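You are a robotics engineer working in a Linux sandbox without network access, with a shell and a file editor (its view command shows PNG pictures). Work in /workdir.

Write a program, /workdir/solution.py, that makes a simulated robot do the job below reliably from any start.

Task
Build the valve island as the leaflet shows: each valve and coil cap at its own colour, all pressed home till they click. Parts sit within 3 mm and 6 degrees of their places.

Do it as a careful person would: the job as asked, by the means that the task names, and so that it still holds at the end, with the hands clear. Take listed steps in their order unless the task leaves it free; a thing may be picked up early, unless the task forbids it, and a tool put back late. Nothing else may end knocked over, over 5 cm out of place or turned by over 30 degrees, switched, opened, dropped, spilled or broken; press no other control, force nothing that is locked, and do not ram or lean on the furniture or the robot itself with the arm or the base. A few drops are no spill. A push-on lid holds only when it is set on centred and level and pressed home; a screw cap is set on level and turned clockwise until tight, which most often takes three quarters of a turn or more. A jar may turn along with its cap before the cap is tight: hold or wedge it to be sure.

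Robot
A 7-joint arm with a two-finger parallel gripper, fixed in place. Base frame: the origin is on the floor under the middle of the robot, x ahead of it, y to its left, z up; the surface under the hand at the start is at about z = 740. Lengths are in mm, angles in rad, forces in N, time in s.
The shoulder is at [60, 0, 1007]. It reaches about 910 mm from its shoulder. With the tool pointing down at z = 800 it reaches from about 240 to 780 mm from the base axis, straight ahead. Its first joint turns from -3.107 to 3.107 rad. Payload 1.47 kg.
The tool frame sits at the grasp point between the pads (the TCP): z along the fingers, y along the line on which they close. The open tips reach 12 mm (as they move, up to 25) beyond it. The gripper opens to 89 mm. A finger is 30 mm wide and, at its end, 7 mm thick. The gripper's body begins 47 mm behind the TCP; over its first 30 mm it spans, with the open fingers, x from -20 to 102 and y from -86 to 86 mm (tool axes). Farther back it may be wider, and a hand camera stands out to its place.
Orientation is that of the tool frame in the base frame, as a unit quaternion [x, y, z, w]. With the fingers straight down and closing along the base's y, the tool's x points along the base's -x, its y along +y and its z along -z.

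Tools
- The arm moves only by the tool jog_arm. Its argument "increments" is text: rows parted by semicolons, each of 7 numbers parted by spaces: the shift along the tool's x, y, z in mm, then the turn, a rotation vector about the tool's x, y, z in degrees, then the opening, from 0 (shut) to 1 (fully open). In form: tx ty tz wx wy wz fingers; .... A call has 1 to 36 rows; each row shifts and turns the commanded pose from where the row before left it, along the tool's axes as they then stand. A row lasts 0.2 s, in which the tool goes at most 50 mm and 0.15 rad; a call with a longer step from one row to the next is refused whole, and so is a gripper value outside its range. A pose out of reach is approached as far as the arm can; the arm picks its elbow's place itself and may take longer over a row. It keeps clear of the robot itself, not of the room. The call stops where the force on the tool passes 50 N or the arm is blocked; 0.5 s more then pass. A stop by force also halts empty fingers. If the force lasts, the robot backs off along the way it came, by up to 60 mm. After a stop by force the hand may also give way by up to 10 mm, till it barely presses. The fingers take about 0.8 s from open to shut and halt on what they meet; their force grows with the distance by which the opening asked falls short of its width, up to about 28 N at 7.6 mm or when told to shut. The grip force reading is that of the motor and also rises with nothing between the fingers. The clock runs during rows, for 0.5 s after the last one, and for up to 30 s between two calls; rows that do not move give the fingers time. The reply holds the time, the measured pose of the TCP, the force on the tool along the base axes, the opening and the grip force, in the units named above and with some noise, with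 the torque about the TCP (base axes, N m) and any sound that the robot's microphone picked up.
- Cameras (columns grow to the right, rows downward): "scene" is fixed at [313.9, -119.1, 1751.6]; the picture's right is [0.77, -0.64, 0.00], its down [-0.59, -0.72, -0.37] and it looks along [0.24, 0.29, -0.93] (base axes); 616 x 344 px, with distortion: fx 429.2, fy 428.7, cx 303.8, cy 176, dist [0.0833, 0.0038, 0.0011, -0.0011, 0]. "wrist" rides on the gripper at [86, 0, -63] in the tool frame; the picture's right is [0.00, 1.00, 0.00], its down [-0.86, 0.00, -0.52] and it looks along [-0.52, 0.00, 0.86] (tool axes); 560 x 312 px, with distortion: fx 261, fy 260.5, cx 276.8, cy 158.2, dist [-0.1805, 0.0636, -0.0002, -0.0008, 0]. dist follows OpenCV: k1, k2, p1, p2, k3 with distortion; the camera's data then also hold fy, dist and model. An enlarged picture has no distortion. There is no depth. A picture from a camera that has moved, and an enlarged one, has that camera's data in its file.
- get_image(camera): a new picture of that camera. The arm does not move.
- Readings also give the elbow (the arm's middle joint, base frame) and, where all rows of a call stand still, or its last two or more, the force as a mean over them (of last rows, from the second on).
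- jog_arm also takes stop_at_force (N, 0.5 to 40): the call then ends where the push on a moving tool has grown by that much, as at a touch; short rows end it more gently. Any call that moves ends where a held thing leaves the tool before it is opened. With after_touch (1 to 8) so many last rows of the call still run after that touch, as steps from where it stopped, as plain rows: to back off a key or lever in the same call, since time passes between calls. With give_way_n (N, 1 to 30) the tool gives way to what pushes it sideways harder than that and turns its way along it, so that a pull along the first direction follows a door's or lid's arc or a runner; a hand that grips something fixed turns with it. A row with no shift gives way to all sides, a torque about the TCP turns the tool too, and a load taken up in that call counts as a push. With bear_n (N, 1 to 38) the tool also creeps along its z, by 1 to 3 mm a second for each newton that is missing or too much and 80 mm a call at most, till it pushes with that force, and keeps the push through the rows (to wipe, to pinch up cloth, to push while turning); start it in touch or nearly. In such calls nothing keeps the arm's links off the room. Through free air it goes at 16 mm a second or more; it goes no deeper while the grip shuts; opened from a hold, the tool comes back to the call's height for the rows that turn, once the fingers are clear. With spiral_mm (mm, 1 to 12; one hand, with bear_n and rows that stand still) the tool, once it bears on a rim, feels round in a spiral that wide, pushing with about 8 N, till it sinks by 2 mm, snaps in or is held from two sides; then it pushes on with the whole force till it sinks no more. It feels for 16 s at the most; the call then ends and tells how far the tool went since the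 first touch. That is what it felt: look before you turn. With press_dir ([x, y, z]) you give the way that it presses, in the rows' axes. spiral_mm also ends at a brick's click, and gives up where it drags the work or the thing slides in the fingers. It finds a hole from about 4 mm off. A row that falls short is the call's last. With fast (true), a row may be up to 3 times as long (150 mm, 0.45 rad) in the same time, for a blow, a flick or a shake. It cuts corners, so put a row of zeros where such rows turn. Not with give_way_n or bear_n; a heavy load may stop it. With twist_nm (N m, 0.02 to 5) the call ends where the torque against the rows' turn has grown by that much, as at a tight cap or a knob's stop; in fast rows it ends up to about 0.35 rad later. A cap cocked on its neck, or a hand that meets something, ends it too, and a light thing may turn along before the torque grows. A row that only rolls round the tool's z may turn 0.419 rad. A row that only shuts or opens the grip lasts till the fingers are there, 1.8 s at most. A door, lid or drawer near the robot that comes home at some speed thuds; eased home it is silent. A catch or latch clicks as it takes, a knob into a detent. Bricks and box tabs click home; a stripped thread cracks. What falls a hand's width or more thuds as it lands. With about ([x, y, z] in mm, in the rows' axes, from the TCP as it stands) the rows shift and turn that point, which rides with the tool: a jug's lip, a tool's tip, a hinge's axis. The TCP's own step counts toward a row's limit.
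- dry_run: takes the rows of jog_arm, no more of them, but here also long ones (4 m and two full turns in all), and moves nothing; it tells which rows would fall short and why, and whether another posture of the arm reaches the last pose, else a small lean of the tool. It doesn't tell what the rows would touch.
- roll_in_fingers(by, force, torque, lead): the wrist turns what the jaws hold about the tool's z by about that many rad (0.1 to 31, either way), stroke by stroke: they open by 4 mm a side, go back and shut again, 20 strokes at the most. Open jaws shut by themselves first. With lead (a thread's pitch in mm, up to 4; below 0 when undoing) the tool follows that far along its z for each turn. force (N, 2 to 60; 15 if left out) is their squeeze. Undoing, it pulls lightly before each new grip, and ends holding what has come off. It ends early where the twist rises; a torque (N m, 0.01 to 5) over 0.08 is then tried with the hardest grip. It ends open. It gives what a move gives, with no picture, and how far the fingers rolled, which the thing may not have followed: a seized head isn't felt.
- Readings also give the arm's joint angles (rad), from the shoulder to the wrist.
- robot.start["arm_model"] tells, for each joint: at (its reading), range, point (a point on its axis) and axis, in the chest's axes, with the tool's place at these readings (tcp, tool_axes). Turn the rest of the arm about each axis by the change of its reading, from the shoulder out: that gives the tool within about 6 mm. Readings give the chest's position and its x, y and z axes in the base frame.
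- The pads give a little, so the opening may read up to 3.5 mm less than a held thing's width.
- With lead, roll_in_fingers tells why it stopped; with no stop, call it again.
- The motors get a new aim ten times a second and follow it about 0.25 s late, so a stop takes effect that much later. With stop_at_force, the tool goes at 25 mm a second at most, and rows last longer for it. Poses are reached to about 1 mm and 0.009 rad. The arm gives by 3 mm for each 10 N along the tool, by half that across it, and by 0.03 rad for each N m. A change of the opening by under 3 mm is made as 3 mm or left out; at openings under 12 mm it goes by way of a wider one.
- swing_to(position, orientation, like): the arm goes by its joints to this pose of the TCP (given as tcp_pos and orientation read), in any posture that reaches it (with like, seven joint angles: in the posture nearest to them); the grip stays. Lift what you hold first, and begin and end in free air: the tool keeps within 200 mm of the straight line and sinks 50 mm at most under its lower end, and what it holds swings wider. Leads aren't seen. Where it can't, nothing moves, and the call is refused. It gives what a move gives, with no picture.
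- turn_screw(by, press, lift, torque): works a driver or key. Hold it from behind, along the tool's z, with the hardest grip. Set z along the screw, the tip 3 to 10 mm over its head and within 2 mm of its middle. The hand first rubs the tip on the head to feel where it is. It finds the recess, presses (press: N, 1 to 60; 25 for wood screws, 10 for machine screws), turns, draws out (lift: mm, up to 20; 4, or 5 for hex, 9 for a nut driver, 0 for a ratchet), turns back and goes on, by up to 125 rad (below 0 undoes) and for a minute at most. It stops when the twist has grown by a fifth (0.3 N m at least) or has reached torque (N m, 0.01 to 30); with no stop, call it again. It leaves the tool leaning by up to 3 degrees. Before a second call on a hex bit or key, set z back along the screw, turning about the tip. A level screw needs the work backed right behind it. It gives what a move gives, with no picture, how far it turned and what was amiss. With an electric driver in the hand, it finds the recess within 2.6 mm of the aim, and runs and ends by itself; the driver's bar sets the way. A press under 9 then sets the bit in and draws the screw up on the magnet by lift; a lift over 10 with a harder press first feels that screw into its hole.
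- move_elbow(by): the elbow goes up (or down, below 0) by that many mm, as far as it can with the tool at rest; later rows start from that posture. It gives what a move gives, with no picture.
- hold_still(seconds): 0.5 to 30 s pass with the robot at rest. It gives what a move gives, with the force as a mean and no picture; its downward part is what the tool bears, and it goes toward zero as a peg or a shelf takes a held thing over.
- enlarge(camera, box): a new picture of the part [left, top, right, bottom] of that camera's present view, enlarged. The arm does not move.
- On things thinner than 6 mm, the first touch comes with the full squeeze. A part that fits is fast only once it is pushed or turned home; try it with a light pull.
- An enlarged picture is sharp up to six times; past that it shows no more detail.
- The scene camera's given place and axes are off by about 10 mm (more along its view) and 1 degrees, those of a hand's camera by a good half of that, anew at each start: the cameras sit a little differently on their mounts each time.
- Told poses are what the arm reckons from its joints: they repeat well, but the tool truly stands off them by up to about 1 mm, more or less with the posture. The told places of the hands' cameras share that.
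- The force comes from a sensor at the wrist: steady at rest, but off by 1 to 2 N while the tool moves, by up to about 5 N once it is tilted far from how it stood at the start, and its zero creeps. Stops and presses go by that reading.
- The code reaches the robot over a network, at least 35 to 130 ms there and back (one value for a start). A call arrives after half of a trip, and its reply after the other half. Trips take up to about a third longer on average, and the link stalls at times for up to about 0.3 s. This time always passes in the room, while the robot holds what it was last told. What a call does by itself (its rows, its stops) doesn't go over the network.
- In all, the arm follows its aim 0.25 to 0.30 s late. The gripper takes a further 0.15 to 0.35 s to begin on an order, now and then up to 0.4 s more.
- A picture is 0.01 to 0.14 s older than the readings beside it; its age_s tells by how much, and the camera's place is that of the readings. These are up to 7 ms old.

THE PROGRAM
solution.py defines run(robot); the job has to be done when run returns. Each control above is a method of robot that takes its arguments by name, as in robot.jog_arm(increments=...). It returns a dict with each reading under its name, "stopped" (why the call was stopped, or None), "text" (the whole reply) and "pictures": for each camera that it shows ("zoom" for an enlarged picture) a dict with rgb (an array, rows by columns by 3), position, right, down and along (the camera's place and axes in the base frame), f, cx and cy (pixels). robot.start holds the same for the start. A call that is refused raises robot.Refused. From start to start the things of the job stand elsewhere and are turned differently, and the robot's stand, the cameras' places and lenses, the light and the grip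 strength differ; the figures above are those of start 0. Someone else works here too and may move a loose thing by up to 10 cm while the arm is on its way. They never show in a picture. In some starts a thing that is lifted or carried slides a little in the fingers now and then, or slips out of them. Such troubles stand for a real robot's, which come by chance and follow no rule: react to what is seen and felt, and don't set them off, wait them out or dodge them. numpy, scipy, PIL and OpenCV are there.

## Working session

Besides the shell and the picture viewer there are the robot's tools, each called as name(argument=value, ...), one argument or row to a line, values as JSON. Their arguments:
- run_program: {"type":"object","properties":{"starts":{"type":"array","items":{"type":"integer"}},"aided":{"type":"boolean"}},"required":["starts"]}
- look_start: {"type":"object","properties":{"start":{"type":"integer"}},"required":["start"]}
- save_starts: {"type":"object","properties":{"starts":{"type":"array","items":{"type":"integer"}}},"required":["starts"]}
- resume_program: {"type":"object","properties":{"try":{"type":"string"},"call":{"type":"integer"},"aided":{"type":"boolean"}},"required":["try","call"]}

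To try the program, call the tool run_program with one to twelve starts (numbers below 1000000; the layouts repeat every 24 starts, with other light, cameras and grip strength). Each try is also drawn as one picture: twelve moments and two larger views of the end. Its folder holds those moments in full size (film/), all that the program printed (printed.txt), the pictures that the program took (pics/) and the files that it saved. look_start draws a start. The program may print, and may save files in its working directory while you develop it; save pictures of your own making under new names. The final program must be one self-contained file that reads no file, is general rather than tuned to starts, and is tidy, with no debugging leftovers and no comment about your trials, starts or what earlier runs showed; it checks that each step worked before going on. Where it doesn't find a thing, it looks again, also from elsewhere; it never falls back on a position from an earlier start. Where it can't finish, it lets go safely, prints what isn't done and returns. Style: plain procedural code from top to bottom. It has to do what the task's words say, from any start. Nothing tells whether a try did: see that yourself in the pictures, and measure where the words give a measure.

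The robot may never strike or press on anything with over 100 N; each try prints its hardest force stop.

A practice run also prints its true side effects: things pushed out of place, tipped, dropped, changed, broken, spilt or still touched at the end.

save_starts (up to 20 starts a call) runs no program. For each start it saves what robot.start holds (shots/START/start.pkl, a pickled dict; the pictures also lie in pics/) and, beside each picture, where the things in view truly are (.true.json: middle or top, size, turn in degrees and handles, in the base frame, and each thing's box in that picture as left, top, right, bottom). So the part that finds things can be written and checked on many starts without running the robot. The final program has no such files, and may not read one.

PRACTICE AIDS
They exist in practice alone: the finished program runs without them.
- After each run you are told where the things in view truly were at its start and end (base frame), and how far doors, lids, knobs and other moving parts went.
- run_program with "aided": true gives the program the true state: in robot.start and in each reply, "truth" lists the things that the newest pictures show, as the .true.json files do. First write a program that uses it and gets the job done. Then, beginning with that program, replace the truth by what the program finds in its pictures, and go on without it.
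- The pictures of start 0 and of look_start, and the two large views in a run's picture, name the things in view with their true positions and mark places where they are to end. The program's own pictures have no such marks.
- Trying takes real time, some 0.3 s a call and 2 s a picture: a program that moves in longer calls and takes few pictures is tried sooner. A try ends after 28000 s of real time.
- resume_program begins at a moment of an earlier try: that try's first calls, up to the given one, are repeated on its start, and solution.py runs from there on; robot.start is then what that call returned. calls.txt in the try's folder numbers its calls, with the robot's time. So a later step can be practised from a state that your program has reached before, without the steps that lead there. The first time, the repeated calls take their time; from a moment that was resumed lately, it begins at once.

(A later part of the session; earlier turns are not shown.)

```bash
cd /workdir && cat src/30_arm* src/35_room* src/40_move*
```

```text
# ---------------------------------------------------------------- the arm's kinematics

def read_arm(start):
    model = start["arm_model"]
    chest = pose(np.array(start["chest axes"]).T, start["chest position"])
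    axes = unit(np.array(model["axis"]) @ chest[:3, :3].T)
    tool = pose(Rotation.from_matrix(np.array(model["tool_axes"]).T).as_matrix(), model["tcp"])
    return Bag(at=np.array(model["at"]), limits=np.array(model["range"]), axes=axes,
               points=carry(chest, model["point"]), tool=chest @ tool,
               cross=np.array([np.cross(np.eye(3), axis) for axis in axes]))


def arm_frames(arm, joints):
    """A point on each joint, its axis and the tool's pose, for a stack of postures."""
    rotation, place = np.tile(np.eye(3), (len(joints), 1, 1)), np.zeros((len(joints), 3))
    points, axes = [], []
    for j, cross in enumerate(arm.cross):
        points.append(rotation @ arm.points[j] + place)
        axes.append(rotation @ arm.axes[j])
        angle = (joints[:, j] - arm.at[j])[:, None, None]
        rotation = rotation @ (np.eye(3) + np.sin(angle) * cross + (1 - np.cos(angle)) * (cross @ cross))
        place = points[-1] - rotation @ arm.points[j]
    return np.stack(points, 1), np.stack(axes, 1), pose(rotation, place) @ arm.tool


def solve_joints(arm, goals, joints, swivel=None, margin=1.0, rounds=30):
    """Postures for a stack of tool poses, begun from the given ones, and which of them are good.

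    A good posture reaches its pose, is neither stretched out nor leaning back, and has a margin in every joint.
    With swivel, the third joint is drawn toward that angle, which sets the elbow's place.
    """
    joints = np.array(np.broadcast_to(joints, (len(goals), 7)))
    for step in range(rounds):
        points, axes, tool = arm_frames(arm, joints)
        twist = Rotation.from_matrix(goals[:, :3, :3] @ np.swapaxes(tool[:, :3, :3], 1, 2)).as_rotvec()
        error = np.c_[(goals[:, :3, 3] - tool[:, :3, 3]) / 300, twist]
        rates = np.concatenate([np.cross(axes, tool[:, None, :3, 3] - points) / 300, axes], axis=2)
        pull = np.zeros_like(joints)
        if swivel is not None and step < rounds - 4:
            pull[:, 2] = 0.6 * (swivel - joints[:, 2])
        square = np.swapaxes(rates, 1, 2) @ rates
        wanted = error - (pull[:, None] @ rates)[:, 0]
        change = pull + (rates @ np.linalg.solve(square + 0.002 * np.eye(6), wanted[..., None]))[..., 0]
        joints += change / np.maximum(1, np.abs(change).max(1, keepdims=True) / 0.5)
        joints[:, 1::2] = np.clip(joints[:, 1::2], *arm.limits[1::2].T)
    joints[:, ::2] = (joints[:, ::2] + np.pi) % (2 * np.pi) - np.pi
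    room = np.minimum(joints - arm.limits[:, 0], arm.limits[:, 1] - joints).min(1)
    bent = np.linalg.eigvalsh(square)[:, 0]
    good = (np.abs(error).max(1) < 0.002) & (room > 0.15 * margin) & (bent > 0.008 * margin)
    return joints, good & (joints[:, 1] > -0.7)


# ---------------------------------------------------------------- the hand's shape and the room around it

FULL_GAP = 88.8
CLEARANCES = (0, 1, 4, 8, 18, 70)
BARE, TIGHT, ROOMY, BODY, SWING, LINK = range(6)
MAP_CORNER, MAP_SIZE = np.array([-520, -330]), np.array([1160, 640])
SKY = 2000.0
SWING_FLOOR = 60.0


def tip_reach(gap):
    """How far the fingertips stand beyond the TCP. The fingers swing on parallel links."""
    return np.sqrt(55 ** 2 - (gap / 2 - 9) ** 2) - 30.0


@cache
def hand_shape(shut, opened):
    """The hand in the tool's frame, with all that its fingers sweep between two gaps."""
    def slab(side, *outline):
        return solid([(s * x, side * y, z) for x, y, z in outline for s in (-1, 1)], "hand")

    inner, outer, tip, back = shut / 2, opened / 2, tip_reach(shut), tip_reach(opened) - 38
    fingers = [slab(side, (15, inner, tip), (15, outer + 7, tip), (15, inner, back), (15, outer + 7, back),
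                    (9, outer + 13, tip - 9), (9, outer + 18, back)) for side in (-1, 1)]
    links = [slab(side, (14, inner + 2, back), (14, outer + 18, back), (15, outer + 50, back - 24),
                  (15, outer + 50, back - 42), (15, 12, -50), (15, 45, -95))
             for side in (-1, 1)]
    body = [solid([*grid((-22, 22), (-46, 46), (-47,)), *grid((-35, 35), (-50, 50), (-90, -155))], "hand"),
            block("hand", (-55, -30), (-17, 17), (-125, -80)),
            block("hand", (72, 104), (-24, 24), (-100, -61)),
            solid([*grid((72, 104), (-14, 14), (-98,)), *grid((30,), (-14, 14), (-110, -155))], "hand"),
            lathe("hand", [(-155, 90), (-225, 90)], sides=8)]
    fine, rough = shape(fingers, 2.4), shape(links + body, 7)
    fine, rough = [np.concatenate([s.corners, s.edges.at, s.faces.at]) for s in (fine, rough)]
    return Bag(fingers=fingers + links, solids=fingers + links + body, points=np.concatenate([fine, rough]),
               levels=np.repeat([TIGHT, BODY], [len(fine), len(rough)]))


def footprint(corners, size):
    """The cells of a map that a convex set of corners (given in cells) covers."""
    outline = cv2.convexHull(np.round(corners[:, 1::-1] * 16).astype(np.int32))
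    return cv2.fillConvexPoly(np.zeros(size, np.uint8), outline, 1, shift=4)


def height_map(job, things):
    """The heights of things (solids and their pose) in the manifold's frame, in cells of 1 mm."""
    heights = np.full(MAP_SIZE, -MANIFOLD_HEIGHT, np.float32)
    for solids, placed in things:
        to_map = shifted(inverse(job.manifold) @ placed, [*-MAP_CORNER, 0])
        for body in solids:
            corners = carry(to_map, body.corners)
            low, high = np.clip([corners.min(0)[:2], corners.max(0)[:2] + 2], 0, MAP_SIZE).astype(int)
            cells = grid(*map(range, low, high), [0])
            enter, leave = ray_span(body, carry(inverse(to_map), cells), to_map[2, :3])
            window = heights[low[0]:high[0], low[1]:high[1]]
            np.maximum(window, np.where(enter < leave, leave, -np.inf).reshape(window.shape), out=window)
    return heights


def as_room(job, layers):
    return Bag(layers=np.array(layers, np.float32), to_cells=shifted(inverse(job.manifold), [*(0.5 - MAP_CORNER), 0]))


def make_room(job, heights):
    """A height map, grown by each of the clearances."""
    layers, grown = [], 0
    for clearance in CLEARANCES:
        while grown < clearance:
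            step = clearance - grown if clearance - grown > 20 else min(5, clearance - grown)
            form = cv2.MORPH_RECT if step > 20 else cv2.MORPH_ELLIPSE
            heights, grown = cv2.dilate(heights, cv2.getStructuringElement(form, (2 * step + 1,) * 2)), grown + step
        layers.append(heights + clearance)
    layers[SWING] = np.maximum(layers[SWING], SWING_FLOOR)
    return as_room(job, layers)


def placed_parts(job, without=None):
    return [(part.kind.solids, part.pose) for part in job.parts if part.pose is not None and part is not without]


def room_of(job, things):
    """The room with its fixtures, all that is foreign, and these things."""
    return make_room(job, np.maximum(job.standing, height_map(job, things)))


def intrusion(room, poses, points, levels):
    """For each pose, how far it has to rise till all its points are clear (below 0: they are)."""
    frames = (room.to_cells @ poses)[:, :3].astype(np.float32)
    points = np.c_[points, np.ones(len(points))].astype(np.float32)
    out = np.zeros(len(frames))
    for first in range(0, len(frames), 400):
        x, y, z = np.swapaxes(frames[first:first + 400], 0, 1) @ points.T
        x, y = (np.clip(v, 0, size - 1).astype(np.int32) for v, size in zip((x, y), MAP_SIZE))
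        out[first:first + 400] = (room.layers.take((levels * MAP_SIZE[0] + x) * MAP_SIZE[1] + y) - z).max(1)
    return out


def arm_intrusion(job, room, joints):
    """How far the forearm and the wrist come too near to the room, for a stack of postures."""
    points, _, _ = arm_frames(job.arm, joints)
    elbow, wrist, flange = points[:, 3], points[:, 5], points[:, 6]
    along = [elbow + share * (wrist - elbow) for share in np.linspace(0, 1, 6)] + [flange]
    places = pose(place=np.stack(along, 1).reshape(-1, 3))
    return intrusion(room, places, np.zeros((1, 3)), LINK).reshape(len(joints), -1).max(1)


# ---------------------------------------------------------------- moving

def note(job, reply):
    """Takes in the readings of a reply."""
    job.tool = pose(Rotation.from_quat(reply["orientation"]).as_matrix(), reply["tcp_pos"])
    job.joints = np.array(reply["joint angles"])
    job.gap, job.force, job.reply = reply["finger_gap"], np.array(reply["contact_force"]), reply
    job.clicks += "snap" in reply["text"] or "click" in reply["text"]
    return reply


def jog(job, steps, **options):
    rows = [[*step[:3], *np.degrees(step[3:]), job.opening] for step in steps]
    text = ";".join(" ".join(f"{value:.4f}" for value in row) for row in rows)
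    return note(job, job.robot.jog_arm(increments=text, **options))


def set_gap(job, gap):
    job.opening = float(np.clip(gap / FULL_GAP, 0, 1))
    jog(job, np.zeros((1, 6)))


def glide(job, goal, guard=None, row=30.0):
    """Straight on from the commanded pose to goal. False if a touch of guard newtons ended it early."""
    start, whole = job.aim, step_between(job.aim, goal)
    length = np.linalg.norm(whole[:3])
    count = int(np.clip(max(length / row, np.linalg.norm(whole[3:]) / 0.1) + 1, 1, 36))
    way = [nudged(start, whole * share) for share in np.linspace(0, 1, count + 1)]
    options = {"stop_at_force": guard} if guard else {}
    stopped = jog(job, [step_between(a, b) for a, b in zip(way, way[1:])], **options)["stopped"]
    share = step_between(start, job.tool)[:3] @ whole[:3] / max(length, 1) ** 2 if stopped else 1
    job.aim = nudged(start, whole * share)
    return not stopped


def postures(job, room, goals):
    """For each tool pose the best posture that keeps off the room, and its cost (inf: there is none)."""
    joints, costs = np.zeros((len(goals), 7)), np.full(len(goals), np.inf)
    bearing = np.arctan2(goals[:, 1, 3], goals[:, 0, 3])
    for swivel in (0, 0.7, -0.7):
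        open_ = np.flatnonzero(np.isinf(costs))
        if len(open_):
            seeds = np.tile([0, 0.3, swivel, 1.6, 0, 1.2, 0], (len(open_), 1))
            seeds[:, 0] = bearing[open_] - 0.7 * swivel
            seeds[:, 6] = bearing[open_] - np.arctan2(goals[open_, 0, 1], -goals[open_, 1, 1])
            joints[open_], good = solve_joints(job.arm, goals[open_], seeds, swivel)
            if room is not None:
                good &= arm_intrusion(job, room, joints[open_]) < 0
            costs[open_[good]] = 0.5 * abs(swivel) + 0.02 * (joints[open_[good]][:, [4, 6]] ** 2).sum(1)
    return joints, costs


def outline(gap, kind=None, in_hand=None):
    """Points on the hand and on a part that it holds, in the tool's frame."""
    points = hand_shape(*[round(gap / 4) * 4] * 2).points
    return points if kind is None else np.concatenate([points, carry(in_hand, kind.rough.faces.at)])


def outline_points(job):
    return outline(job.gap, job.held and job.held.kind, job.in_hand)


def way_is_free(job, start, end):
    """Whether a swing keeps off the room; if it begins too near, it must lead away."""
    joints = np.linspace(start, end, int(np.abs(end - start).max() / 0.025) + 2)
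    hand = intrusion(job.room, arm_frames(job.arm, joints)[2], outline_points(job), SWING)
    lifts = np.array([hand, arm_intrusion(job, job.room, joints)])
    return (lifts < np.maximum(np.minimum.accumulate(lifts, axis=1), 0) + 3).all() and lifts[:, -1].max() < 3


def swing(job, joints, goal=None):
    """Along the straight way in joint space to a posture; in halves where the way is long or strays far."""
    way = arm_frames(job.arm, np.linspace(job.joints, joints, 15))[2]
    places, goal = way[:, :3, 3], way[-1] if goal is None else goal
    stray = np.linalg.norm(places - np.linspace(places[0], places[-1], 15), axis=1).max()
    sag = min(places[0, 2], places[-1, 2]) - places[:, 2].min()
    if stray > 130 or sag > 30 or np.abs(joints - job.joints).max() > 2.8:
        swing(job, (job.joints + joints) / 2)
    try:
        reply = job.robot.swing_to(position=goal[:3, 3].tolist(), like=joints.tolist(),
                                   orientation=Rotation.from_matrix(goal[:3, :3]).as_quat().tolist())
    except job.robot.Refused as refusal:
        DEBUG('refused', job.joints, joints)
        raise Stuck(f"a swing was refused: {refusal}")
    job.aim = goal
    if note(job, reply)["stopped"]:
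        job.aim = job.tool
        raise Stuck(f"a swing was stopped: {reply['stopped']}")


def travel(job, goal, joints):
    """Through free air to a tool pose and its posture, by the lowest way that keeps off the room."""
    def detours(tool, posture):
        inward = -unit(tool[:3, 3] * [1, 1, 0]) * max(0, np.linalg.norm(tool[:2, 3]) - 450)
        poses = shifted(tool, np.array([50 * Z, 110 * Z, 60 * Z + inward / 2, 180 * Z + inward]))
        found, good = solve_joints(job.arm, poses, posture, margin=0.4)
        return [(0, [])] + [(k + 1, [found[k]]) for k in np.flatnonzero(good)]

    high_up = pose(frame_along(-Z, heading(np.arange(0, 360, 90))), carry(job.manifold, [0, -170, 220]))
    middles = [(0, [])] + [(5, [posture]) for posture in postures(job, None, high_up)[0]]
    firsts, lasts = detours(job.tool, job.joints), detours(goal, joints)
    ways = [(a + b + c, [job.joints, *first, *middle, *last, joints])
            for a, first in firsts for b, middle in middles for c, last in lasts]
    is_free = cache(lambda start, end: way_is_free(job, np.array(start), np.array(end)))
    for _, way in sorted(ways, key=lambda entry: entry[0]):
        if all(is_free(tuple(a), tuple(b)) for a, b in zip(way, way[1:])):
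            for posture in way[1:-1]:
                swing(job, posture)
            return swing(job, joints, goal)
    DEBUG('no way', job.joints.round(2).tolist(), joints.round(2).tolist())
    raise Stuck("no free way leads there")


def way_out(job, tool, points):
    """How the hand gets from a low pose into free air: straight up, then off a wall if need be.

    Gives these two poses and the posture at the last one, or None if the arm cannot do it.
    """
    inward = unit((carry(job.manifold, [0, -200, 0]) - tool[:3, 3]) * [1, 1, 0])
    low, cost = postures(job, job.room, tool[None])
    for away in (0, 15, 30, 60) if np.isfinite(cost[0]) else ():
        poses = shifted(tool, away * inward + np.arange(0, 200, 5)[:, None] * Z)
        for entry in poses[intrusion(job.room, poses, points, SWING) < -2][:9:4]:
            above = shifted(entry, -away * inward)
            joints, good = solve_joints(job.arm, np.array([above, entry]), low[0], margin=0.4)
            if good.all() and arm_intrusion(job, job.room, joints[1:])[0] < 0:
                return Bag(above=above, entry=entry, joints=joints[1])
    return None
```

```bash
cd /workdir && cat src/45_camera* src/48_paint* src/50_fit*
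```

```text
# ---------------------------------------------------------------- the wrist camera

def told_pose(picture):
    axes = np.array([picture["right"], picture["down"], picture["along"]]).T
    return pose(Rotation.from_matrix(axes).as_matrix(), picture["position"])


def project(view, points):
    seen = carry(inverse(view.pose), points)
    return seen[..., :2] / np.maximum(seen[..., 2:], 1e-3) * view.f + view.centre


def on_level(view, pixels, level):
    """Where the rays through these pixels meet a height."""
    rays = np.c_[(pixels - view.centre) / view.f, np.ones(len(pixels))] @ view.pose[:3, :3].T
    return view.pose[:3, 3] + rays * ((level - view.pose[2, 3]) / rays[:, 2:])


def sample(image, pixels, outside=0):
    """The image at these pixels (rows of columns of x, y), interpolated."""
    return cv2.remap(image, np.asarray(pixels, np.float32), None, cv2.INTER_LINEAR, borderValue=(outside,) * 4)


def photograph(job, box):
    """An enlarged picture, free of distortion, of a part of the wrist camera's view."""
    picture = job.robot.enlarge(camera="wrist", box=[int(round(b)) for b in box])["pictures"]["zoom"]
    told = told_pose(picture)
    return Bag(rgb=picture["rgb"], f=picture["f"], centre=np.array([picture["cx"], picture["cy"]]), told=told,
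               pose=told @ job.lens.error, tool=job.tool, gap=job.gap)


def photograph_of(job, point, radius):
    lens = job.lens
    seen = carry(inverse(job.tool @ lens.mount @ lens.error), point)
    centre = cv2.projectPoints(seen[None], np.zeros(3), np.zeros(3), lens.matrix, lens.distortion)[0].ravel()
    half = lens.size * np.clip(radius / seen[2] * lens.matrix[0, 0] / lens.size[1], 1 / 12, 1 / 2)
    centre = np.clip(centre, half, lens.size - half)
    return photograph(job, [*(centre - half), *(centre + half)])


def poses_to_look(job, eye, point, downs):
    """Tool poses that put the camera at eye, aimed at point, with the picture's down toward these headings."""
    along = point - eye
    camera = pose(frame_along(along, np.cross(heading(downs), along)), eye)
    return camera @ inverse(job.lens.mount @ job.lens.error)


def look_from(job, eye, point, downs):
    """Brings the camera to eye, in the first of the turns that can be reached."""
    goals = poses_to_look(job, eye, point, np.array(downs, float))
    joints, costs = postures(job, job.room, goals)
    clear = intrusion(job.room, goals, outline_points(job), SWING) < 0
    for k in np.flatnonzero(clear & np.isfinite(costs))[:2]:
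        with suppress(Stuck):
            travel(job, goals[k], joints[k])
            return True
    return False


# ---------------------------------------------------------------- finding the manifold

def dark_spots(view, size):
    """The middles of round dark spots up to this many pixels across."""
    grey = cv2.GaussianBlur(cv2.cvtColor(view.rgb, cv2.COLOR_RGB2GRAY).astype(np.float32), (0, 0), 0.7)
    around = cv2.morphologyEx(grey, cv2.MORPH_CLOSE, cv2.getStructuringElement(cv2.MORPH_ELLIPSE, (size | 1,) * 2))
    _, labels, boxes, centres = cv2.connectedComponentsWithStats((grey < 0.6 * around).astype(np.uint8))
    spots = []
    for k, (left, top, width, height, area) in list(enumerate(boxes))[1:]:
        if area >= 5 and min(left, top, grey.shape[1] - left - width, grey.shape[0] - top - height) > 0:
            pixels = np.argwhere(labels[top:top + height, left:left + width] == k)
            spread = np.linalg.eigvalsh(np.cov(pixels.T, bias=True) + np.eye(2) / 12)
            if spread[0] > 0.25 * spread[1] and area > 0.93 * 4 * np.pi * np.sqrt(spread.prod()):
                spots.append(centres[k])
    return np.reshape(spots, (-1, 2))


def match_holes(view):
    """The manifold's pose if its pattern of holes shows in the view, else None."""
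    level = NOMINAL_TABLE + MANIFOLD_HEIGHT
    spots = dark_spots(view, int(16 * view.f / (view.pose[2, 3] - level)))
    seen, pattern = on_level(view, spots, level) @ [1, 1j, 0], HOLES @ [1, 1j, 0]
    best, found = 8.5, None
    for a, b in np.argwhere(np.abs(np.abs(seen[:, None] - seen) / 88 - 1) < 0.1):
        scale = (seen[b] - seen[a]) / 88
        for origin in seen[a] - pattern[:4] * scale:
            misses = np.abs((origin + pattern * scale)[:, None] - seen).min(1)
            score = np.maximum(0, 1 - (misses / 5) ** 2).sum()
            if score > best:
                best, found = score, pose(turn(Z, np.degrees(np.angle(scale))), (origin.real, origin.imag, level))
    return found


def find_manifold(job):
    """Looks round the table from high up and close to the robot."""
    for reach, bearing in grid((570, 660, 440), (0, -35, -65, 30, 60, -95)):
        eye, point = heading(bearing) * 520 + Z * (NOMINAL_TABLE + 390), heading(bearing) * reach + Z * NOMINAL_TABLE
        goals = poses_to_look(job, eye, point, np.array([bearing + 180]))
        joints, costs = postures(job, None, goals)
        with suppress(Stuck):
            if np.isinf(costs[0]):
                continue
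            swing(job, joints[0], goals[0])
            job.manifold = match_holes(photograph(job, job.lens.size[[0, 1, 0, 1]] * [0.12, 0, 0.88, 0.76]))
            if job.manifold is not None:
                return
    raise Stuck("the manifold is nowhere in sight")


def calibrate(job, views, height):
    """Fits the camera's true place on the hand and the manifold's pose to the holes in these views."""
    def unpack(x):
        rise = x[8] if height is None else height - job.manifold[2, 3]
        return nudged(job.lens.error, x[:6]), nudged(job.manifold, np.r_[x[6:8], rise, 0, 0, x[9]])

    def misses(x):
        error, manifold = unpack(x)
        out = [x[:3] / 30, x[3:6] / 0.05, x[8:9] / 50]
        for view, holes, pixels in pairs:
            view.pose = view.told @ error
            size = np.linalg.norm(view.pose[:3, 3] - manifold[:3, 3]) / view.f
            out.append((project(view, carry(manifold, holes)) - pixels).ravel() * size)
        return np.concatenate(out)

    spots = [dark_spots(v, int(18 * v.f / np.linalg.norm(v.pose[:3, 3] - job.manifold[:3, 3]))) for v in views]
    x = np.zeros(10)
    for leeway in (35, 3):
        pairs, (error, manifold) = [], unpack(x)
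        for view, pixels in zip(views, spots):
            view.pose = view.told @ error
            apart = on_level(view, pixels, manifold[2, 3]) - carry(manifold, HOLES)[:, None]
            shifts = apart[np.linalg.norm(apart, axis=2) < leeway]
            if len(shifts):
                gaps = np.linalg.norm(apart - shifts[:, None, None], axis=3)
                gaps = gaps[np.argmin(np.minimum(gaps.min(2), 10).sum(1))]
                near = gaps.min(1) < min(8, leeway)
                if near.sum() >= 6:
                    pairs.append((view, HOLES[near], pixels[gaps.argmin(1)[near]]))
        if len(pairs) < 5:
            raise Stuck("the manifold's holes show in too few pictures")
        x = least_squares(misses, x, loss="soft_l1", f_scale=0.3, x_scale="jac").x
    DEBUG('cal', x.round(4).tolist(), [len(p[1]) for p in pairs], misses(x)[6:].std().round(3))
    job.lens.error, job.manifold = unpack(x)


def feel_height(job):
    """The height at which the shut fingertips meet the manifold's top, or None."""
    set_gap(job, 0)
    goals = job.manifold @ pose(frame_along(-Z, heading(np.array([90, 45, 135]))), Z * (tip_reach(0) + 90))
    joints, costs = postures(job, job.room, goals)
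    travel(job, goals[costs.argmin()], joints[costs.argmin()])
    above = job.aim
    touched = glide(job, shifted(above, -80 * Z), guard=5) and not glide(job, shifted(above, -98 * Z), guard=2, row=1.5)
    height = job.tool[2, 3] - tip_reach(0)
    DEBUG('touch', touched, height, job.manifold[2, 3], job.reply['contact_force'])
    glide(job, above)
    return height if touched and abs(height - job.manifold[2, 3]) < 4 else None


def stations_over(job, shift):
    """Takes the camera high over the work place, to one station after the other."""
    front = bearing_of(-job.manifold[:3, 1])
    back_row, front_row = [(x, 40, 0) for x in (260, 110, -60, -220)], [(x, -140, -100) for x in (-220, -60, 110, 260)]
    for x, y, ahead in back_row + front_row:
        eye = carry(job.manifold, np.array([x, y, 370]) + shift)
        if look_from(job, eye, eye + job.manifold[:3, :3] @ [0, ahead, -400], front + np.array([0, 25, -25, 50, -50])):
            yield


def quarters(job):
    corners = grid((0, 0.46), (0, 0.46))
    return [photograph(job, np.r_[corner, corner + 0.54] * job.lens.size[[0, 1, 0, 1]]) for corner in corners]


def first_look(job):
    """Pictures of the whole work place, from the free space over the manifold; they also calibrate the camera."""
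    x, y = np.indices(MAP_SIZE) + MAP_CORNER[:, None, None]
    unknown = np.select([x < -355, (x > 420) | (y > 165)], [SKY, 260], 45)
    job.room = make_room(job, unknown.astype(np.float32))
    front = bearing_of(-job.manifold[:3, 1])
    middle, close_ups, tiles = job.manifold[:3, 3], [], []
    for eye, down in (((0, 50, 230), 0), ((-120, -10, 210), 80), ((0, -150, 250), 0), ((120, -10, 210), -80)):
        if look_from(job, carry(job.manifold, eye), middle, front + down + np.array([0, 25, -25])):
            close_ups.append(photograph_of(job, middle, 90))
    for _ in stations_over(job, 0):
        close_ups.append(photograph_of(job, middle, 100))
        tiles += quarters(job)
    job.cal = close_ups
    calibrate(job, close_ups, None)
    calibrate(job, close_ups, feel_height(job))
    for view in tiles:
        view.pose = view.told @ job.lens.error
    return tiles


def begin(robot):
    """The job's state at the start."""
    job = Bag(robot=robot, arm=read_arm(robot.start), clicks=0, held=None, in_hand=None, parts=[], failures=[],
              opening=1.0, random=np.random.default_rng(0))
    note(job, robot.start)
    job.aim = job.tool
    picture = robot.start["pictures"]["wrist"]
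    matrix = np.array([[picture["f"], 0, picture["cx"]], [0, picture["fy"], picture["cy"]], [0, 0, 1]])
    job.lens = Bag(matrix=matrix, distortion=np.array(picture["dist"], float), error=np.eye(4),
                   size=np.array(picture["rgb"].shape[1::-1], float), mount=inverse(job.tool) @ told_pose(picture))
    return job


# ---------------------------------------------------------------- colours, and what a picture should show

# Each material shows in three tones, from shaded to lit. A tone is red, green and blue (on a scale where the
# table is TABLE_COLOUR), then the spread of its lightness and of its tint, in bins.
TABLE_COLOUR, BOARD_COLOUR = (80, 100, 93), (70, 67, 73)
TONES = {
    "table": ((52, 64, 58, 2.3, 1.5), (74, 93, 85, 1.2, 0.8), (80, 100, 93, 1.0, 0.6)),
    "board": ((34, 32, 32, 2.7, 2.7), (54, 51, 54, 1.5, 1.0), (70, 67, 73, 1.0, 0.7)),
    "alloy": ((59, 58, 53, 2.0, 5.0), (132, 125, 119, 1.6, 1.0), (232, 235, 251, 1.8, 1.6)),
    "white": ((55, 52, 49, 2.4, 1.8), (107, 104, 102, 1.7, 0.7), (185, 182, 182, 1.0, 0.7)),
    "label": ((53, 54, 49, 2.4, 1.8), (64, 63, 52, 2.1, 6.0), (90, 89, 88, 2.6, 1.2)),
    "steel": ((87, 86, 74, 2.0, 6.0), (144, 142, 136, 1.3, 1.0), (148, 150, 156, 3.5, 1.3)),
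    "brass": ((60, 54, 32, 1.8, 4.1), (110, 93, 58, 1.6, 1.1), (160, 150, 122, 2.2, 2.5)),
    "bronze": ((58, 47, 28, 2.1, 2.3), (87, 67, 42, 1.5, 1.0), (112, 84, 52, 1.0, 0.6)),
    "black": ((13, 13, 11, 2.1, 3.4), (38, 39, 37, 1.2, 1.9), (61, 61, 63, 1.5, 0.9)),
    "hole": ((3, 2, 2, 1.1, 2.4), (7, 8, 6, 1.8, 2.8), (16, 16, 15, 3.9, 2.0)),
    "navy": ((22, 28, 54, 2.4, 1.7), (46, 47, 64, 2.4, 4.2), (40, 48, 90, 1.8, 1.5)),
    "green": ((22, 52, 28, 2.2, 1.1), (62, 105, 74, 3.0, 1.6), (44, 98, 59, 1.2, 0.8)),
    "blue": ((19, 29, 52, 2.2, 2.3), (40, 65, 125, 1.3, 0.7), (61, 83, 142, 1.7, 1.3)),
    "red": ((70, 22, 18, 2.1, 2.5), (137, 42, 36, 1.2, 0.9), (141, 61, 60, 1.6, 1.7)),
    "yellow": ((72, 62, 21, 2.0, 1.9), (158, 134, 40, 1.3, 0.6), (183, 159, 72, 1.6, 1.3)),
    "hand": ((23, 24, 22, 1.7, 1.7), (32, 33, 32, 1.3, 1.3), (75, 84, 80, 2.4, 2.8))}
MATERIALS = list(TONES)
FOREIGN = len(MATERIALS)
BINS = (24, 40, 40)


def tint(colours):
    """Red and blue against green; it hardly changes with the shade."""
    log = np.log(np.asarray(colours, np.float32) + 8)
    return log[..., ::2] - log[..., 1:2]


def colour_coordinates(colours):
    tints = np.arcsinh(tint(colours) / 0.15) * 6.3 + 20
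    return np.log(np.mean(colours, axis=-1) / 8 + 1) * 6.6, tints[..., 0], tints[..., 1]


@cache
def likelihoods():
    """The log of the chance of each bin of colours, for each material and then for foreign things of any colour."""
    bins, tables = grid(*map(range, BINS)) + 0.5, np.zeros((len(TONES), np.prod(BINS)))
    for table, tones in zip(tables, TONES.values()):
        for *colour, light, hue in tones:
            bell = np.exp(-0.5 * (((bins - colour_coordinates(colour)) / [light, hue, hue]) ** 2).sum(1))
            table += bell / bell.sum() / len(tones)
    tables = np.r_[tables, 0.3 * tables.max(0, keepdims=True)]
    return np.log(tables + 0.03 * (tables.mean(0) + 1 / len(bins))).astype(np.float32)


def develop(job, view):
    """Evens out a picture's colour cast and exposure, by the table and the boards in it, and finds its edges."""
    colours = cv2.GaussianBlur(view.rgb.astype(np.float32), (0, 0), 0.7) * job.balance.astype(np.float32)
    few, ratios = colours[::4, ::4].reshape(-1, 3), [np.ones(50)]
    for colour in (TABLE_COLOUR, BOARD_COLOUR):
        ratios.append(colour[1] / few[np.linalg.norm(tint(few) - tint(colour), axis=1) < 0.04, 1])
    colours *= np.median(np.concatenate(ratios))
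    smooth = cv2.GaussianBlur(colours / 100, (0, 0), 0.7)
    gx, gy = cv2.Sobel(smooth, -1, 1, 0, scale=1 / 8), cv2.Sobel(smooth, -1, 0, 1, scale=1 / 8)
    view.edges = np.dstack([(gx * gx - gy * gy).mean(2), (2 * gx * gy).mean(2)])
    view.bins = np.ravel_multi_index([v.astype(int) for v in colour_coordinates(colours)], BINS, "clip").astype(np.int32)
    view.colours = colours
    return view


def window_of(view, points):
    pixels = project(view, points)
    (left, top), (right, bottom) = np.clip([pixels.min(0), pixels.max(0) + 2], 0, view.bins.shape[::-1]).astype(int)
    return np.s_[top:bottom, left:right]


def paint(view, solids, placed, nearness, materials):
    """Draws solids into two layers over a view: one holds 1 / depth, the other the material's index."""
    to_own = inverse(placed) @ view.pose
    for body in solids:
        rows, columns = window = window_of(view, carry(placed, body.corners))
        heights = body.planes[:, :3] @ to_own[:3, 3] + body.planes[:, 3]
        if nearness[window].size and heights.max() > 0:
            a, b, c = (-body.planes[:, :3] @ to_own[:3, :3] / heights[:, None]).T[..., None, None].astype(np.float32)
            x, y = (((np.r_[span] - centre) / view.f).astype(np.float32) for span, centre in zip((columns, rows), view.centre))
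            crossings = a * x + (b * y[:, None] + c)
            enter, leave = crossings[heights > 0].min(0), crossings[heights < 0].max(0, initial=0)
            hit = (enter > leave) & (enter > nearness[window])
            nearness[window][hit], materials[window][hit] = enter[hit], MATERIALS.index(body.material)


def imagine(job, view, things):
    """Notes with a view how near the known things and the fingers are, and how well they explain its colours."""
    lens = np.array([[view.f, 0, view.centre[0]], [0, view.f, view.centre[1]], [0, 0, 1]])
    table = inverse(view.pose) @ job.manifold @ pose(place=(*MAP_CORNER, -MANIFOLD_HEIGHT))
    own = cv2.warpPerspective(np.uint8(~job.foreign), lens @ table[:3, [1, 0, 3]], view.bins.shape[::-1])
    view.materials = np.where(own, MATERIALS.index("table"), FOREIGN).astype(np.uint8)
    view.nearness = np.zeros(view.bins.shape, np.float32)
    view.nearness[[0, -1]] = view.nearness[:, [0, -1]] = 1
    gap = round(view.gap)
    add_to(view, [(hand_shape(gap, gap).fingers, view.tool), *job.fixtures, *things])


def add_to(view, things):
    for solids, placed in things:
        paint(view, solids, placed, view.nearness, view.materials)
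    view.explained = likelihoods()[view.materials, view.bins]


def gain(view, material, where):
    """How much better than the imagined scene a material explains some pixels (indices into the flat picture)."""
    table = likelihoods()
    return np.clip(table.take(material * table.shape[1] + view.bins.take(where)) - view.explained.take(where), -2, 3)


# ---------------------------------------------------------------- fitting a shape to the edges in pictures

def seen_edges(form, placed, view):
    """The edge points of a shape that the camera can see."""
    edges, eye = form.edges, carry(inverse(placed), view.pose[:3, 3])
    facing = np.einsum("nk,nsk->ns", eye - edges.at, edges.sides) > 0
    sharp = (edges.sides[:, 0] * edges.sides[:, 1]).sum(1) < 0.9
    k = np.flatnonzero((facing[:, 0] != facing[:, 1]) | (facing.all(1) & sharp))
    k = k[~hidden(form.solids, edges.at[k], eye)]
    return k[in_sight(view, carry(placed, edges.at[k]))]


def in_sight(view, points):
    """Which of the points lie in the picture, and not behind what is known to be there."""
    depth = carry(inverse(view.pose), points)[:, 2]
    return sample(view.nearness, project(view, points)[None], outside=1)[0] * (depth - 2) < 1 if len(depth) else depth > 0


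def edge_matches(form, placed, view, k, reach):
    """For edge points: how far off (in pixels) the picture's edge lies, its weight, and how the pose moves it."""
    to_camera, at = inverse(view.pose) @ placed, form.edges.at[k]
    pixels = project(view, carry(placed, at))
    tangent = project(view, carry(placed, at + form.edges.along[k])) - pixels
    normal = unit(tangent[:, ::-1] * [1, -1])
    steps = np.arange(-reach, reach + 1)
    field = sample(view.edges, pixels[:, None] + steps[:, None] * normal[:, None])
    nx, ny = normal[:, :1], normal[:, 1:]
    strength = np.sqrt(np.maximum(0, field[..., 0] * (nx * nx - ny * ny) + field[..., 1] * 2 * nx * ny))
    peak = (strength[:, 1:-1] >= strength[:, :-2]) & (strength[:, 1:-1] > strength[:, 2:])
    merit = peak * (strength / (strength + 0.03) * np.exp(-2 * (steps / reach) ** 2))[:, 1:-1]
    best = merit.argmax(1) + 1
    before, top, after = (strength[np.arange(len(k)), best + d] for d in (-1, 0, 1))
    offset = steps[best] + np.clip(0.5 * (after - before) / np.maximum(2 * top - before - after, 1e-6), -0.5, 0.5)
    seen = carry(to_camera, at)
    rate = np.c_[normal * view.f, -((pixels - view.centre) * normal).sum(1)] / seen[:, 2:] @ to_camera[:3, :3]
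    length = np.linalg.norm(tangent, axis=1) * form.edges.length[k]
    return Bag(offset=offset, merit=merit.max(1), length=length, normal=normal, rates=np.c_[rate, np.cross(at, rate)])


def fit_edges(form, placed, views, reaches, stiffness=np.diag([1e-3] * 3 + [1] * 3)):
    """Moves a shape till its edges lie on those in the pictures, looking so many mm wide in each round."""
    start, seen = placed, None
    for count, reach in enumerate(reaches):
        seen = seen if count % 3 else [seen_edges(form, placed, view) for view in views]
        matrix = stiffness.astype(float)
        pull = matrix @ step_between(placed, start)
        for view, k in zip(views, seen):
            if len(k):
                scale = np.linalg.norm(view.pose[:3, 3] - placed[:3, 3]) / view.f
                pixels = max(3, int(reach / scale))
                m = edge_matches(form, placed, view, k, pixels)
                weights = m.merit * m.length * scale ** 3 / (1 + (3 * m.offset / pixels) ** 2)
                matrix += m.rates.T @ (m.rates * weights[:, None])
                pull += m.rates.T @ (weights * m.offset)
        placed = nudged(placed, np.linalg.solve(matrix, pull))
    return placed
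```

```bash
cd /workdir && cat src/55_table* src/60_search*
```

```text
# ---------------------------------------------------------------- the table, the boards and all that is foreign

def floor_plan(job, views, layer_of, height, cell):
    """A layer of each view, as it falls on the map at this height over the table (nan: not in sight)."""
    cells = grid(*(np.arange(0, size, cell) for size in MAP_SIZE)) + MAP_CORNER
    points = carry(job.manifold, np.c_[cells, np.full(len(cells), height - MANIFOLD_HEIGHT)])
    plans = []
    for view in views:
        layer = np.where(view.materials == MATERIALS.index("hand"), np.nan, layer_of(view)).astype(np.float32)
        plans.append(sample(layer, project(view, points).reshape(*-(-MAP_SIZE // cell), 2), outside=np.nan))
    return np.array(plans)


def mean_of(plans):
    return np.nansum(plans, axis=0) / np.maximum(np.isfinite(plans).sum(0), 1)


def colour_balance(job, views):
    """The gains that give the table in front of the manifold its usual colour."""
    points = carry(job.manifold, grid(range(-120, 121, 10), range(-200, -60, 10), [-MANIFOLD_HEIGHT]))
    colours = np.concatenate([sample(view.rgb, project(view, points)[None])[0] for view in views]).astype(float)
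    colours = colours[colours.min(1) > 45]
    return np.array(TABLE_COLOUR) / (np.median(colours / colours[:, 1:2], axis=0) * np.median(colours[:, 1]))


def likeliest(view, *materials):
    """Where one of these materials is what a picture most likely shows."""
    return np.isin(likelihoods()[:FOREIGN].argmax(0), [MATERIALS.index(m) for m in materials]).take(view.bins)


def find_boards(job, views):
    """The boards' solids and poses: dark plates with table around them and white rails or pins on them."""
    cell, found = 3, []
    table, plate, white = (
        mean_of(floor_plan(job, views, lambda view: likeliest(view, *materials), height, cell)).astype(np.float32)
        for materials, height in ((["table"], 0), (["board"], 9), (["white", "steel", "alloy"], 18)))

    def matched(layer, bodies, angle):
        marks = [footprint(carry(pose(turn(Z, angle)), body) / cell + 55, (111, 111)) for body in bodies]
        return cv2.filter2D(layer, -1, np.mean([mark / mark.sum() for mark in marks], axis=0).astype(np.float32))

    angles = np.arange(0, 360, 3)
    outline = grid((-76, 76), (-122, 122), [0])
    beside = [grid((side * 79, side * 100), (-122, 122), [0]) for side in (-1, 1)]
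    plates = np.tile([matched(0.5 * (plate - table), [outline], a) + matched(table, beside, a) for a in angles[:60]], (2, 1, 1))
    boards = board_solids()
    scores = plates + [[matched(white, [body.corners for body in solids[1:]], a) for a in angles] for solids in boards]
    while scores.max() > 1.1:
        board, k, *place = np.unravel_index(scores.argmax(), scores.shape)
        rough = job.manifold @ pose(turn(Z, angles[k]), (*np.array(place) * cell + MAP_CORNER, -MANIFOLD_HEIGHT))
        level = np.diag([1, 1, 1e7, 1e11, 1e11, 1])
        found.append((boards[board], fit_edges(shape(boards[board], 4), rough, views, (6, 5, 4, 3, 3, 2), level)))
        scores[board] = scores[..., np.linalg.norm(np.indices(table.shape).T - place, axis=2).T * cell < 140] = 0
    return found


def foreign_ground(job, views):
    """The map's cells under large things that are not of this kit, such as a wall or the leaflet.

    A cell that no picture shows counts like the nearest one that does.
    """
    plans = floor_plan(job, views, lambda view: likeliest(view, "table"), 0, 1)
    unseen = ndimage.maximum_filter(np.isnan(plans).all(0), 15)
    nearest = ndimage.distance_transform_edt(unseen, return_distances=False, return_indices=True)
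    covered = ndimage.binary_fill_holes(ndimage.median_filter(~(plans > 0.9).any(0), 5))[tuple(nearest)]
    own = ndimage.maximum_filter(height_map(job, job.fixtures) > -MANIFOLD_HEIGHT, 9)
    return ndimage.grey_opening(ndimage.grey_closing(covered & ~own, 9), 65)


def foreign_heights(foreign):
    """The room to leave over foreign things, from the table up.

    A leaflet at the back leans away on its stand, a wall runs all along the table, and other kit lies on boards.
    """
    y = np.arange(MAP_SIZE[1])
    from_front = y - np.maximum.accumulate(np.where(foreign, -SKY, y), axis=1)
    pieces = ndimage.label(foreign)[0]
    boards = np.minimum(150, 15 + 3.5 * ndimage.distance_transform_edt(foreign))
    return foreign * np.where(np.isin(pieces, pieces[:, -1]), 10 + 2 * from_front, boards)


def note_heights(job):
    heights = height_map(job, job.fixtures)
    job.ground = as_room(job, [ndimage.grey_opening(heights, 25)])
    foreign = foreign_heights(ndimage.maximum_filter(job.foreign, 5)) - MANIFOLD_HEIGHT
    job.standing = np.maximum(heights, foreign.astype(np.float32))


def map_table(job, views):
    """Finds the boards and what is foreign, and notes their heights."""
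    job.fixtures, job.foreign = [(manifold_solids(), job.manifold)], np.zeros(MAP_SIZE, bool)
    for view in views:
        imagine(job, view, [])
    job.fixtures += find_boards(job, views)
    job.foreign = foreign_ground(job, views)
    note_heights(job)


# ---------------------------------------------------------------- finding the parts

DIRECTIONS = unit(np.random.default_rng(0).normal(size=(300, 3)))
CUBE_TURNS = Rotation.create_group("O").as_matrix()
ROUND = 12


def make_kind(name, solids, core, lookalikes, closing_axes, rests, twins=1, lead=9, latches=True):
    """A kind of part.

    Its core is the solid that catches the eye; turned by a lookalike, it looks much the same. It can be turned
    into so many twins without a change, and it enters its seat at the height of its lead. A rest is the direction
    that points down when it lies on the table, the risk that it topples, and directions from which it falls so.
    """
    form = shape(solids, 1.0)
    rough = shape(solids, form.radius / 13)
    faces, middle = rough.faces, (solids[core].corners.min(0) + solids[core].corners.max(0)) / 2
    shown = [faces.area * np.maximum(0, faces.normal @ d) * ~hidden(solids, faces.at, 1e4 * d) for d in DIRECTIONS]
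    kind = Bag(name=name, solids=solids, form=form, rough=rough, shown=np.array(shown, np.float32), middle=middle,
               core=solids[core], hull=form.corners[ConvexHull(form.corners).vertices],
               materials=np.array([MATERIALS.index(body.material) for body in solids])[faces.solid],
               lookalikes=pose(lookalikes, middle - lookalikes @ middle), rests=rests, lead=lead, latches=latches,
               twins=pose(turn(Z, np.arange(twins) * 360 / twins)), round=twins == ROUND)
    kind.grips = make_grips(kind, closing_axes)
    return kind


def make_kinds():
    def tipped(degrees, toward):
        return toward * np.sin(np.radians(degrees)) - Z * np.cos(np.radians(degrees))

    every_way = [X, -X, Y, -Y, Z, -Z]
    rolls = np.concatenate([turn(X, flip) @ turn(Z, np.arange(0, 60, 15)) for flip in (0, 180)])
    tumbles = np.concatenate([turn(X, np.arange(0, 360, 90)), turn(Y, np.array([90, 270]))])
    coil_rests = [(down, 0, []) for down in (-Z, X, -X, -Y)]
    valve_rests = [(-Z, 1.5, [])] + [(down, 0, []) for down in every_way[:4]]
    cap_rests = [(-Z, 0, [tipped(30, Y)]), (Y, 0.5, [tipped(105, Y)])]
    elbow_rests = [(-Z, 2, [])] + [(tipped(93, side), 0, [tipped(120, side), tipped(115, Y), tipped(93, unit(side + 1.5 * Y))])
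                                   for side in (X, -X)]
    silencer_rests = [(-Z, 1.5, [])] + [(tipped(94, heading(a)), 0, [tipped(94, heading(a + 15))]) for a in (0, 30)]
    kinds = [make_kind("coil", coil_solids(), 0, CUBE_TURNS, every_way, coil_rests, lead=35, latches=False),
             make_kind("elbow", elbow_solids(), 2, CUBE_TURNS, every_way, elbow_rests),
             make_kind("silencer", silencer_solids(), 2, rolls, [*heading(np.arange(0, 60, 10)), Z, -Z],
                       silencer_rests, twins=6)]
    for colour in STATIONS:
        kinds += [make_kind(f"{colour} valve", valve_solids(colour), 0, CUBE_TURNS, every_way, valve_rests),
                  make_kind(f"{colour} cap", cap_solids(colour), 0, tumbles, [X, Z, -Z], cap_rests, twins=ROUND)]
    return {kind.name: kind for kind in kinds}


def pixel_indices(view, x, y, z):
    """Indices into the flat picture for points in the camera's frame, and which of the points are in sight."""
    height, width = view.bins.shape
    scale = np.float32(view.f) / np.maximum(z, 1)
    u = np.clip(x * scale + np.float32(view.centre[0] + 0.5), 0, width - 1).astype(np.int32)
    v = np.clip(y * scale + np.float32(view.centre[1] + 0.5), 0, height - 1).astype(np.int32)
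    where = v * width + u
    return where, view.nearness.take(where) * (np.maximum(z, 4) - 2) < 1


def rough_scores(kind, poses, views):
    """How well the colours of a part in each of many poses explain the views."""
    points = np.c_[kind.rough.faces.at, np.ones(len(kind.materials))].T.astype(np.float32)
    total = np.zeros(len(poses))
    for view in views:
        to_camera = inverse(view.pose) @ poses
        shown = kind.shown[((inverse(to_camera)[:, :3, 3] - kind.middle) @ DIRECTIONS.T).argmax(1)]
        where, visible = pixel_indices(view, *np.swapaxes(to_camera[:, :3], 0, 1).astype(np.float32) @ points)
        total += (shown * visible * gain(view, kind.materials, where)).sum(1)
    return total


def raised(job, kind, poses):
    """Poses lifted out of the table and the plates on it, where they sink in."""
    without_pegs = np.maximum(kind.hull, [-np.inf, -np.inf, 0])
    return shifted(poses, np.maximum(0, intrusion(job.ground, poses, without_pegs, 0) - 1)[:, None] * Z)


def climb(job, kind, poses, views, steps):
    """Improves poses by random trials of a falling size (in mm), and thins them out. The best comes first."""
    for step, keep in steps:
        shifts, twists = job.random.normal(size=(2, len(poses) * 24, 3)) * step * job.random.random((2, len(poses) * 24, 1))
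        turns = Rotation.from_rotvec(twists / kind.form.radius * 1.5).as_matrix()
        moves = pose(turns, kind.middle - turns @ kind.middle + shifts).reshape(len(poses), -1, 4, 4)
        moves[:, 0] = np.eye(4)
        trials = raised(job, kind, (poses[:, None] @ moves).reshape(-1, 4, 4)).reshape(moves.shape)
        scores = rough_scores(kind, trials.reshape(-1, 4, 4), views).reshape(len(poses), -1)
        order = np.argsort(-scores.max(1))[:keep]
        poses = trials[order, scores.argmax(1)[order]]
    return poses


def judge(kind, placed, views):
    """How well a pose explains the views: a score to rank poses by, and the shares of colours and edges that fit."""
    area = fitting = colour_score = length = matched = 0.0
    for view in views:
        scale = np.linalg.norm(view.pose[:3, 3] - carry(placed, kind.middle)) / view.f
        nearness, materials = view.nearness / np.float32(1.004), np.full(view.bins.shape, -1, np.int8)
        paint(view, kind.solids, placed, nearness, materials)
        where = np.flatnonzero(materials >= 0)
        gains = gain(view, materials.take(where).astype(int), where) * scale ** 2
        area, fitting, colour_score = area + len(where) * scale ** 2, fitting + (gains > 0).sum() * scale ** 2, colour_score + gains.sum()
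        k = seen_edges(kind.form, placed, view)
        if len(k):
            m = edge_matches(kind.form, placed, view, k, max(3, int(1.5 / scale)))
            length, matched = length + m.length.sum() * scale, matched + m.length @ m.merit * scale
    return Bag(pose=placed, score=colour_score + 8 * (matched - 0.35 * length), area=area,
               colours=fitting / max(area, 1), edges=matched / max(length, 1))


def settle(job, kind, placed, views):
    """The best fit among a pose and those that look like it."""
    rivals = climb(job, kind, placed @ kind.lookalikes, views, [(3, 24), (3, 16), (2, 12), (2, 8), (1, 8), (1, 6)])
    fitted = np.array([fit_edges(kind.form, p, views, (3, 2.5, 2, 1.5, 1.2, 1)) for p in [placed, *rivals]])
    fits = [judge(kind, p, views) for p in raised(job, kind, fitted)]
    return max(fits, key=lambda fit: fit.score)


def fit_at(job, kind, point, views):
    """The best fit of a part whose core lies near a point."""
    turns = Rotation.random(2000, job.random).as_matrix()
    poses = raised(job, kind, pose(turns, point - turns @ kind.middle))
    poses = poses[np.argsort(-rough_scores(kind, poses, views))[:40]]
    best = climb(job, kind, poses, views, [(6, 40), (6, 30), (5, 20), (4, 14), (4, 10), (3, 6), (3, 4), (2, 3), (2, 2), (1, 1)])
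    return settle(job, kind, best[0], views)


def likely_places(kind, views, points, count):
    """Those of the points where most of the views show a patch of the colour of a part's core."""
    size = np.sort(np.ptp(kind.core.corners, axis=0))[1]
    total, seen = np.zeros((2, len(points)))
    for view in views:
        everywhere = np.arange(view.bins.size).reshape(view.bins.shape)
        patches = np.maximum(gain(view, MATERIALS.index(kind.core.material), everywhere), -0.5)
        width = int(0.7 * size * view.f / np.linalg.norm(view.pose[:3, 3] - points, axis=1).min()) | 1
        patches = cv2.blur(cv2.blur(patches, (width,) * 2), (width,) * 2)
        where, visible = pixel_indices(view, *carry(inverse(view.pose), points).T)
        total, seen = total + visible * patches.take(where), seen + visible
    merit, places = total / (seen + 1), []
    least = max(0.1, 0.4 * merit.max())
    while len(places) < count and merit.max() > least:
        places.append(points[merit.argmax()])
        merit[np.linalg.norm((points - places[-1])[:, :2], axis=1) < 25] = 0
    return places


def best_views(views, point, count=5):
    """Views that show a point well, each from another place."""
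    chosen = []
    for view in sorted(views, key=lambda v: np.abs(project(v, point) / v.bins.shape[::-1] - 0.5).max()):
        apart = all(np.linalg.norm(view.pose[:3, 3] - other.pose[:3, 3]) > 10 for other in chosen)
        if apart and in_sight(view, point[None])[0]:
            chosen.append(view)
    return sorted(chosen, key=lambda v: np.linalg.norm(v.pose[:3, 3] - point) / v.f)[:count]


def convincing(fit):
    return bool(fit.area > 150 and fit.colours > 0.55 and fit.edges > 0.3)


def search_points(job):
    """Points over all the free table, where the middle of a loose part may be."""
    cells = grid(*(range(0, size, 4) for size in MAP_SIZE)).astype(int)
    cells = cells[~job.foreign[tuple(cells.T)] & (np.abs(cells[:, 0] + MAP_CORNER[0]) < 470)]
    ground = job.ground.layers[0][tuple(cells.T)]
    return np.concatenate([carry(job.manifold, np.c_[cells + MAP_CORNER, ground + rise]) for rise in (8, 16, 26)])


def find_missing(job, views, points):
    """Looks in the views for each part whose place is not known."""
    for view in views:
        imagine(job, view, placed_parts(job))
    for part in sorted(job.parts, key=lambda part: -part.kind.form.radius):
        if part.pose is None and part is not job.held:
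            fits = []
            for place in likely_places(part.kind, views, points, 3):
                chosen = best_views(views, place)
                if chosen:
                    fit = fit_at(job, part.kind, place, chosen)
                    fits += [(fit.score / (len(chosen) + 0.5), fit)] * convincing(fit)
            if fits:
                part.pose = max(fits, key=lambda entry: entry[0])[1].pose
                for view in views:
                    add_to(view, [(part.kind.solids, part.pose)])
```

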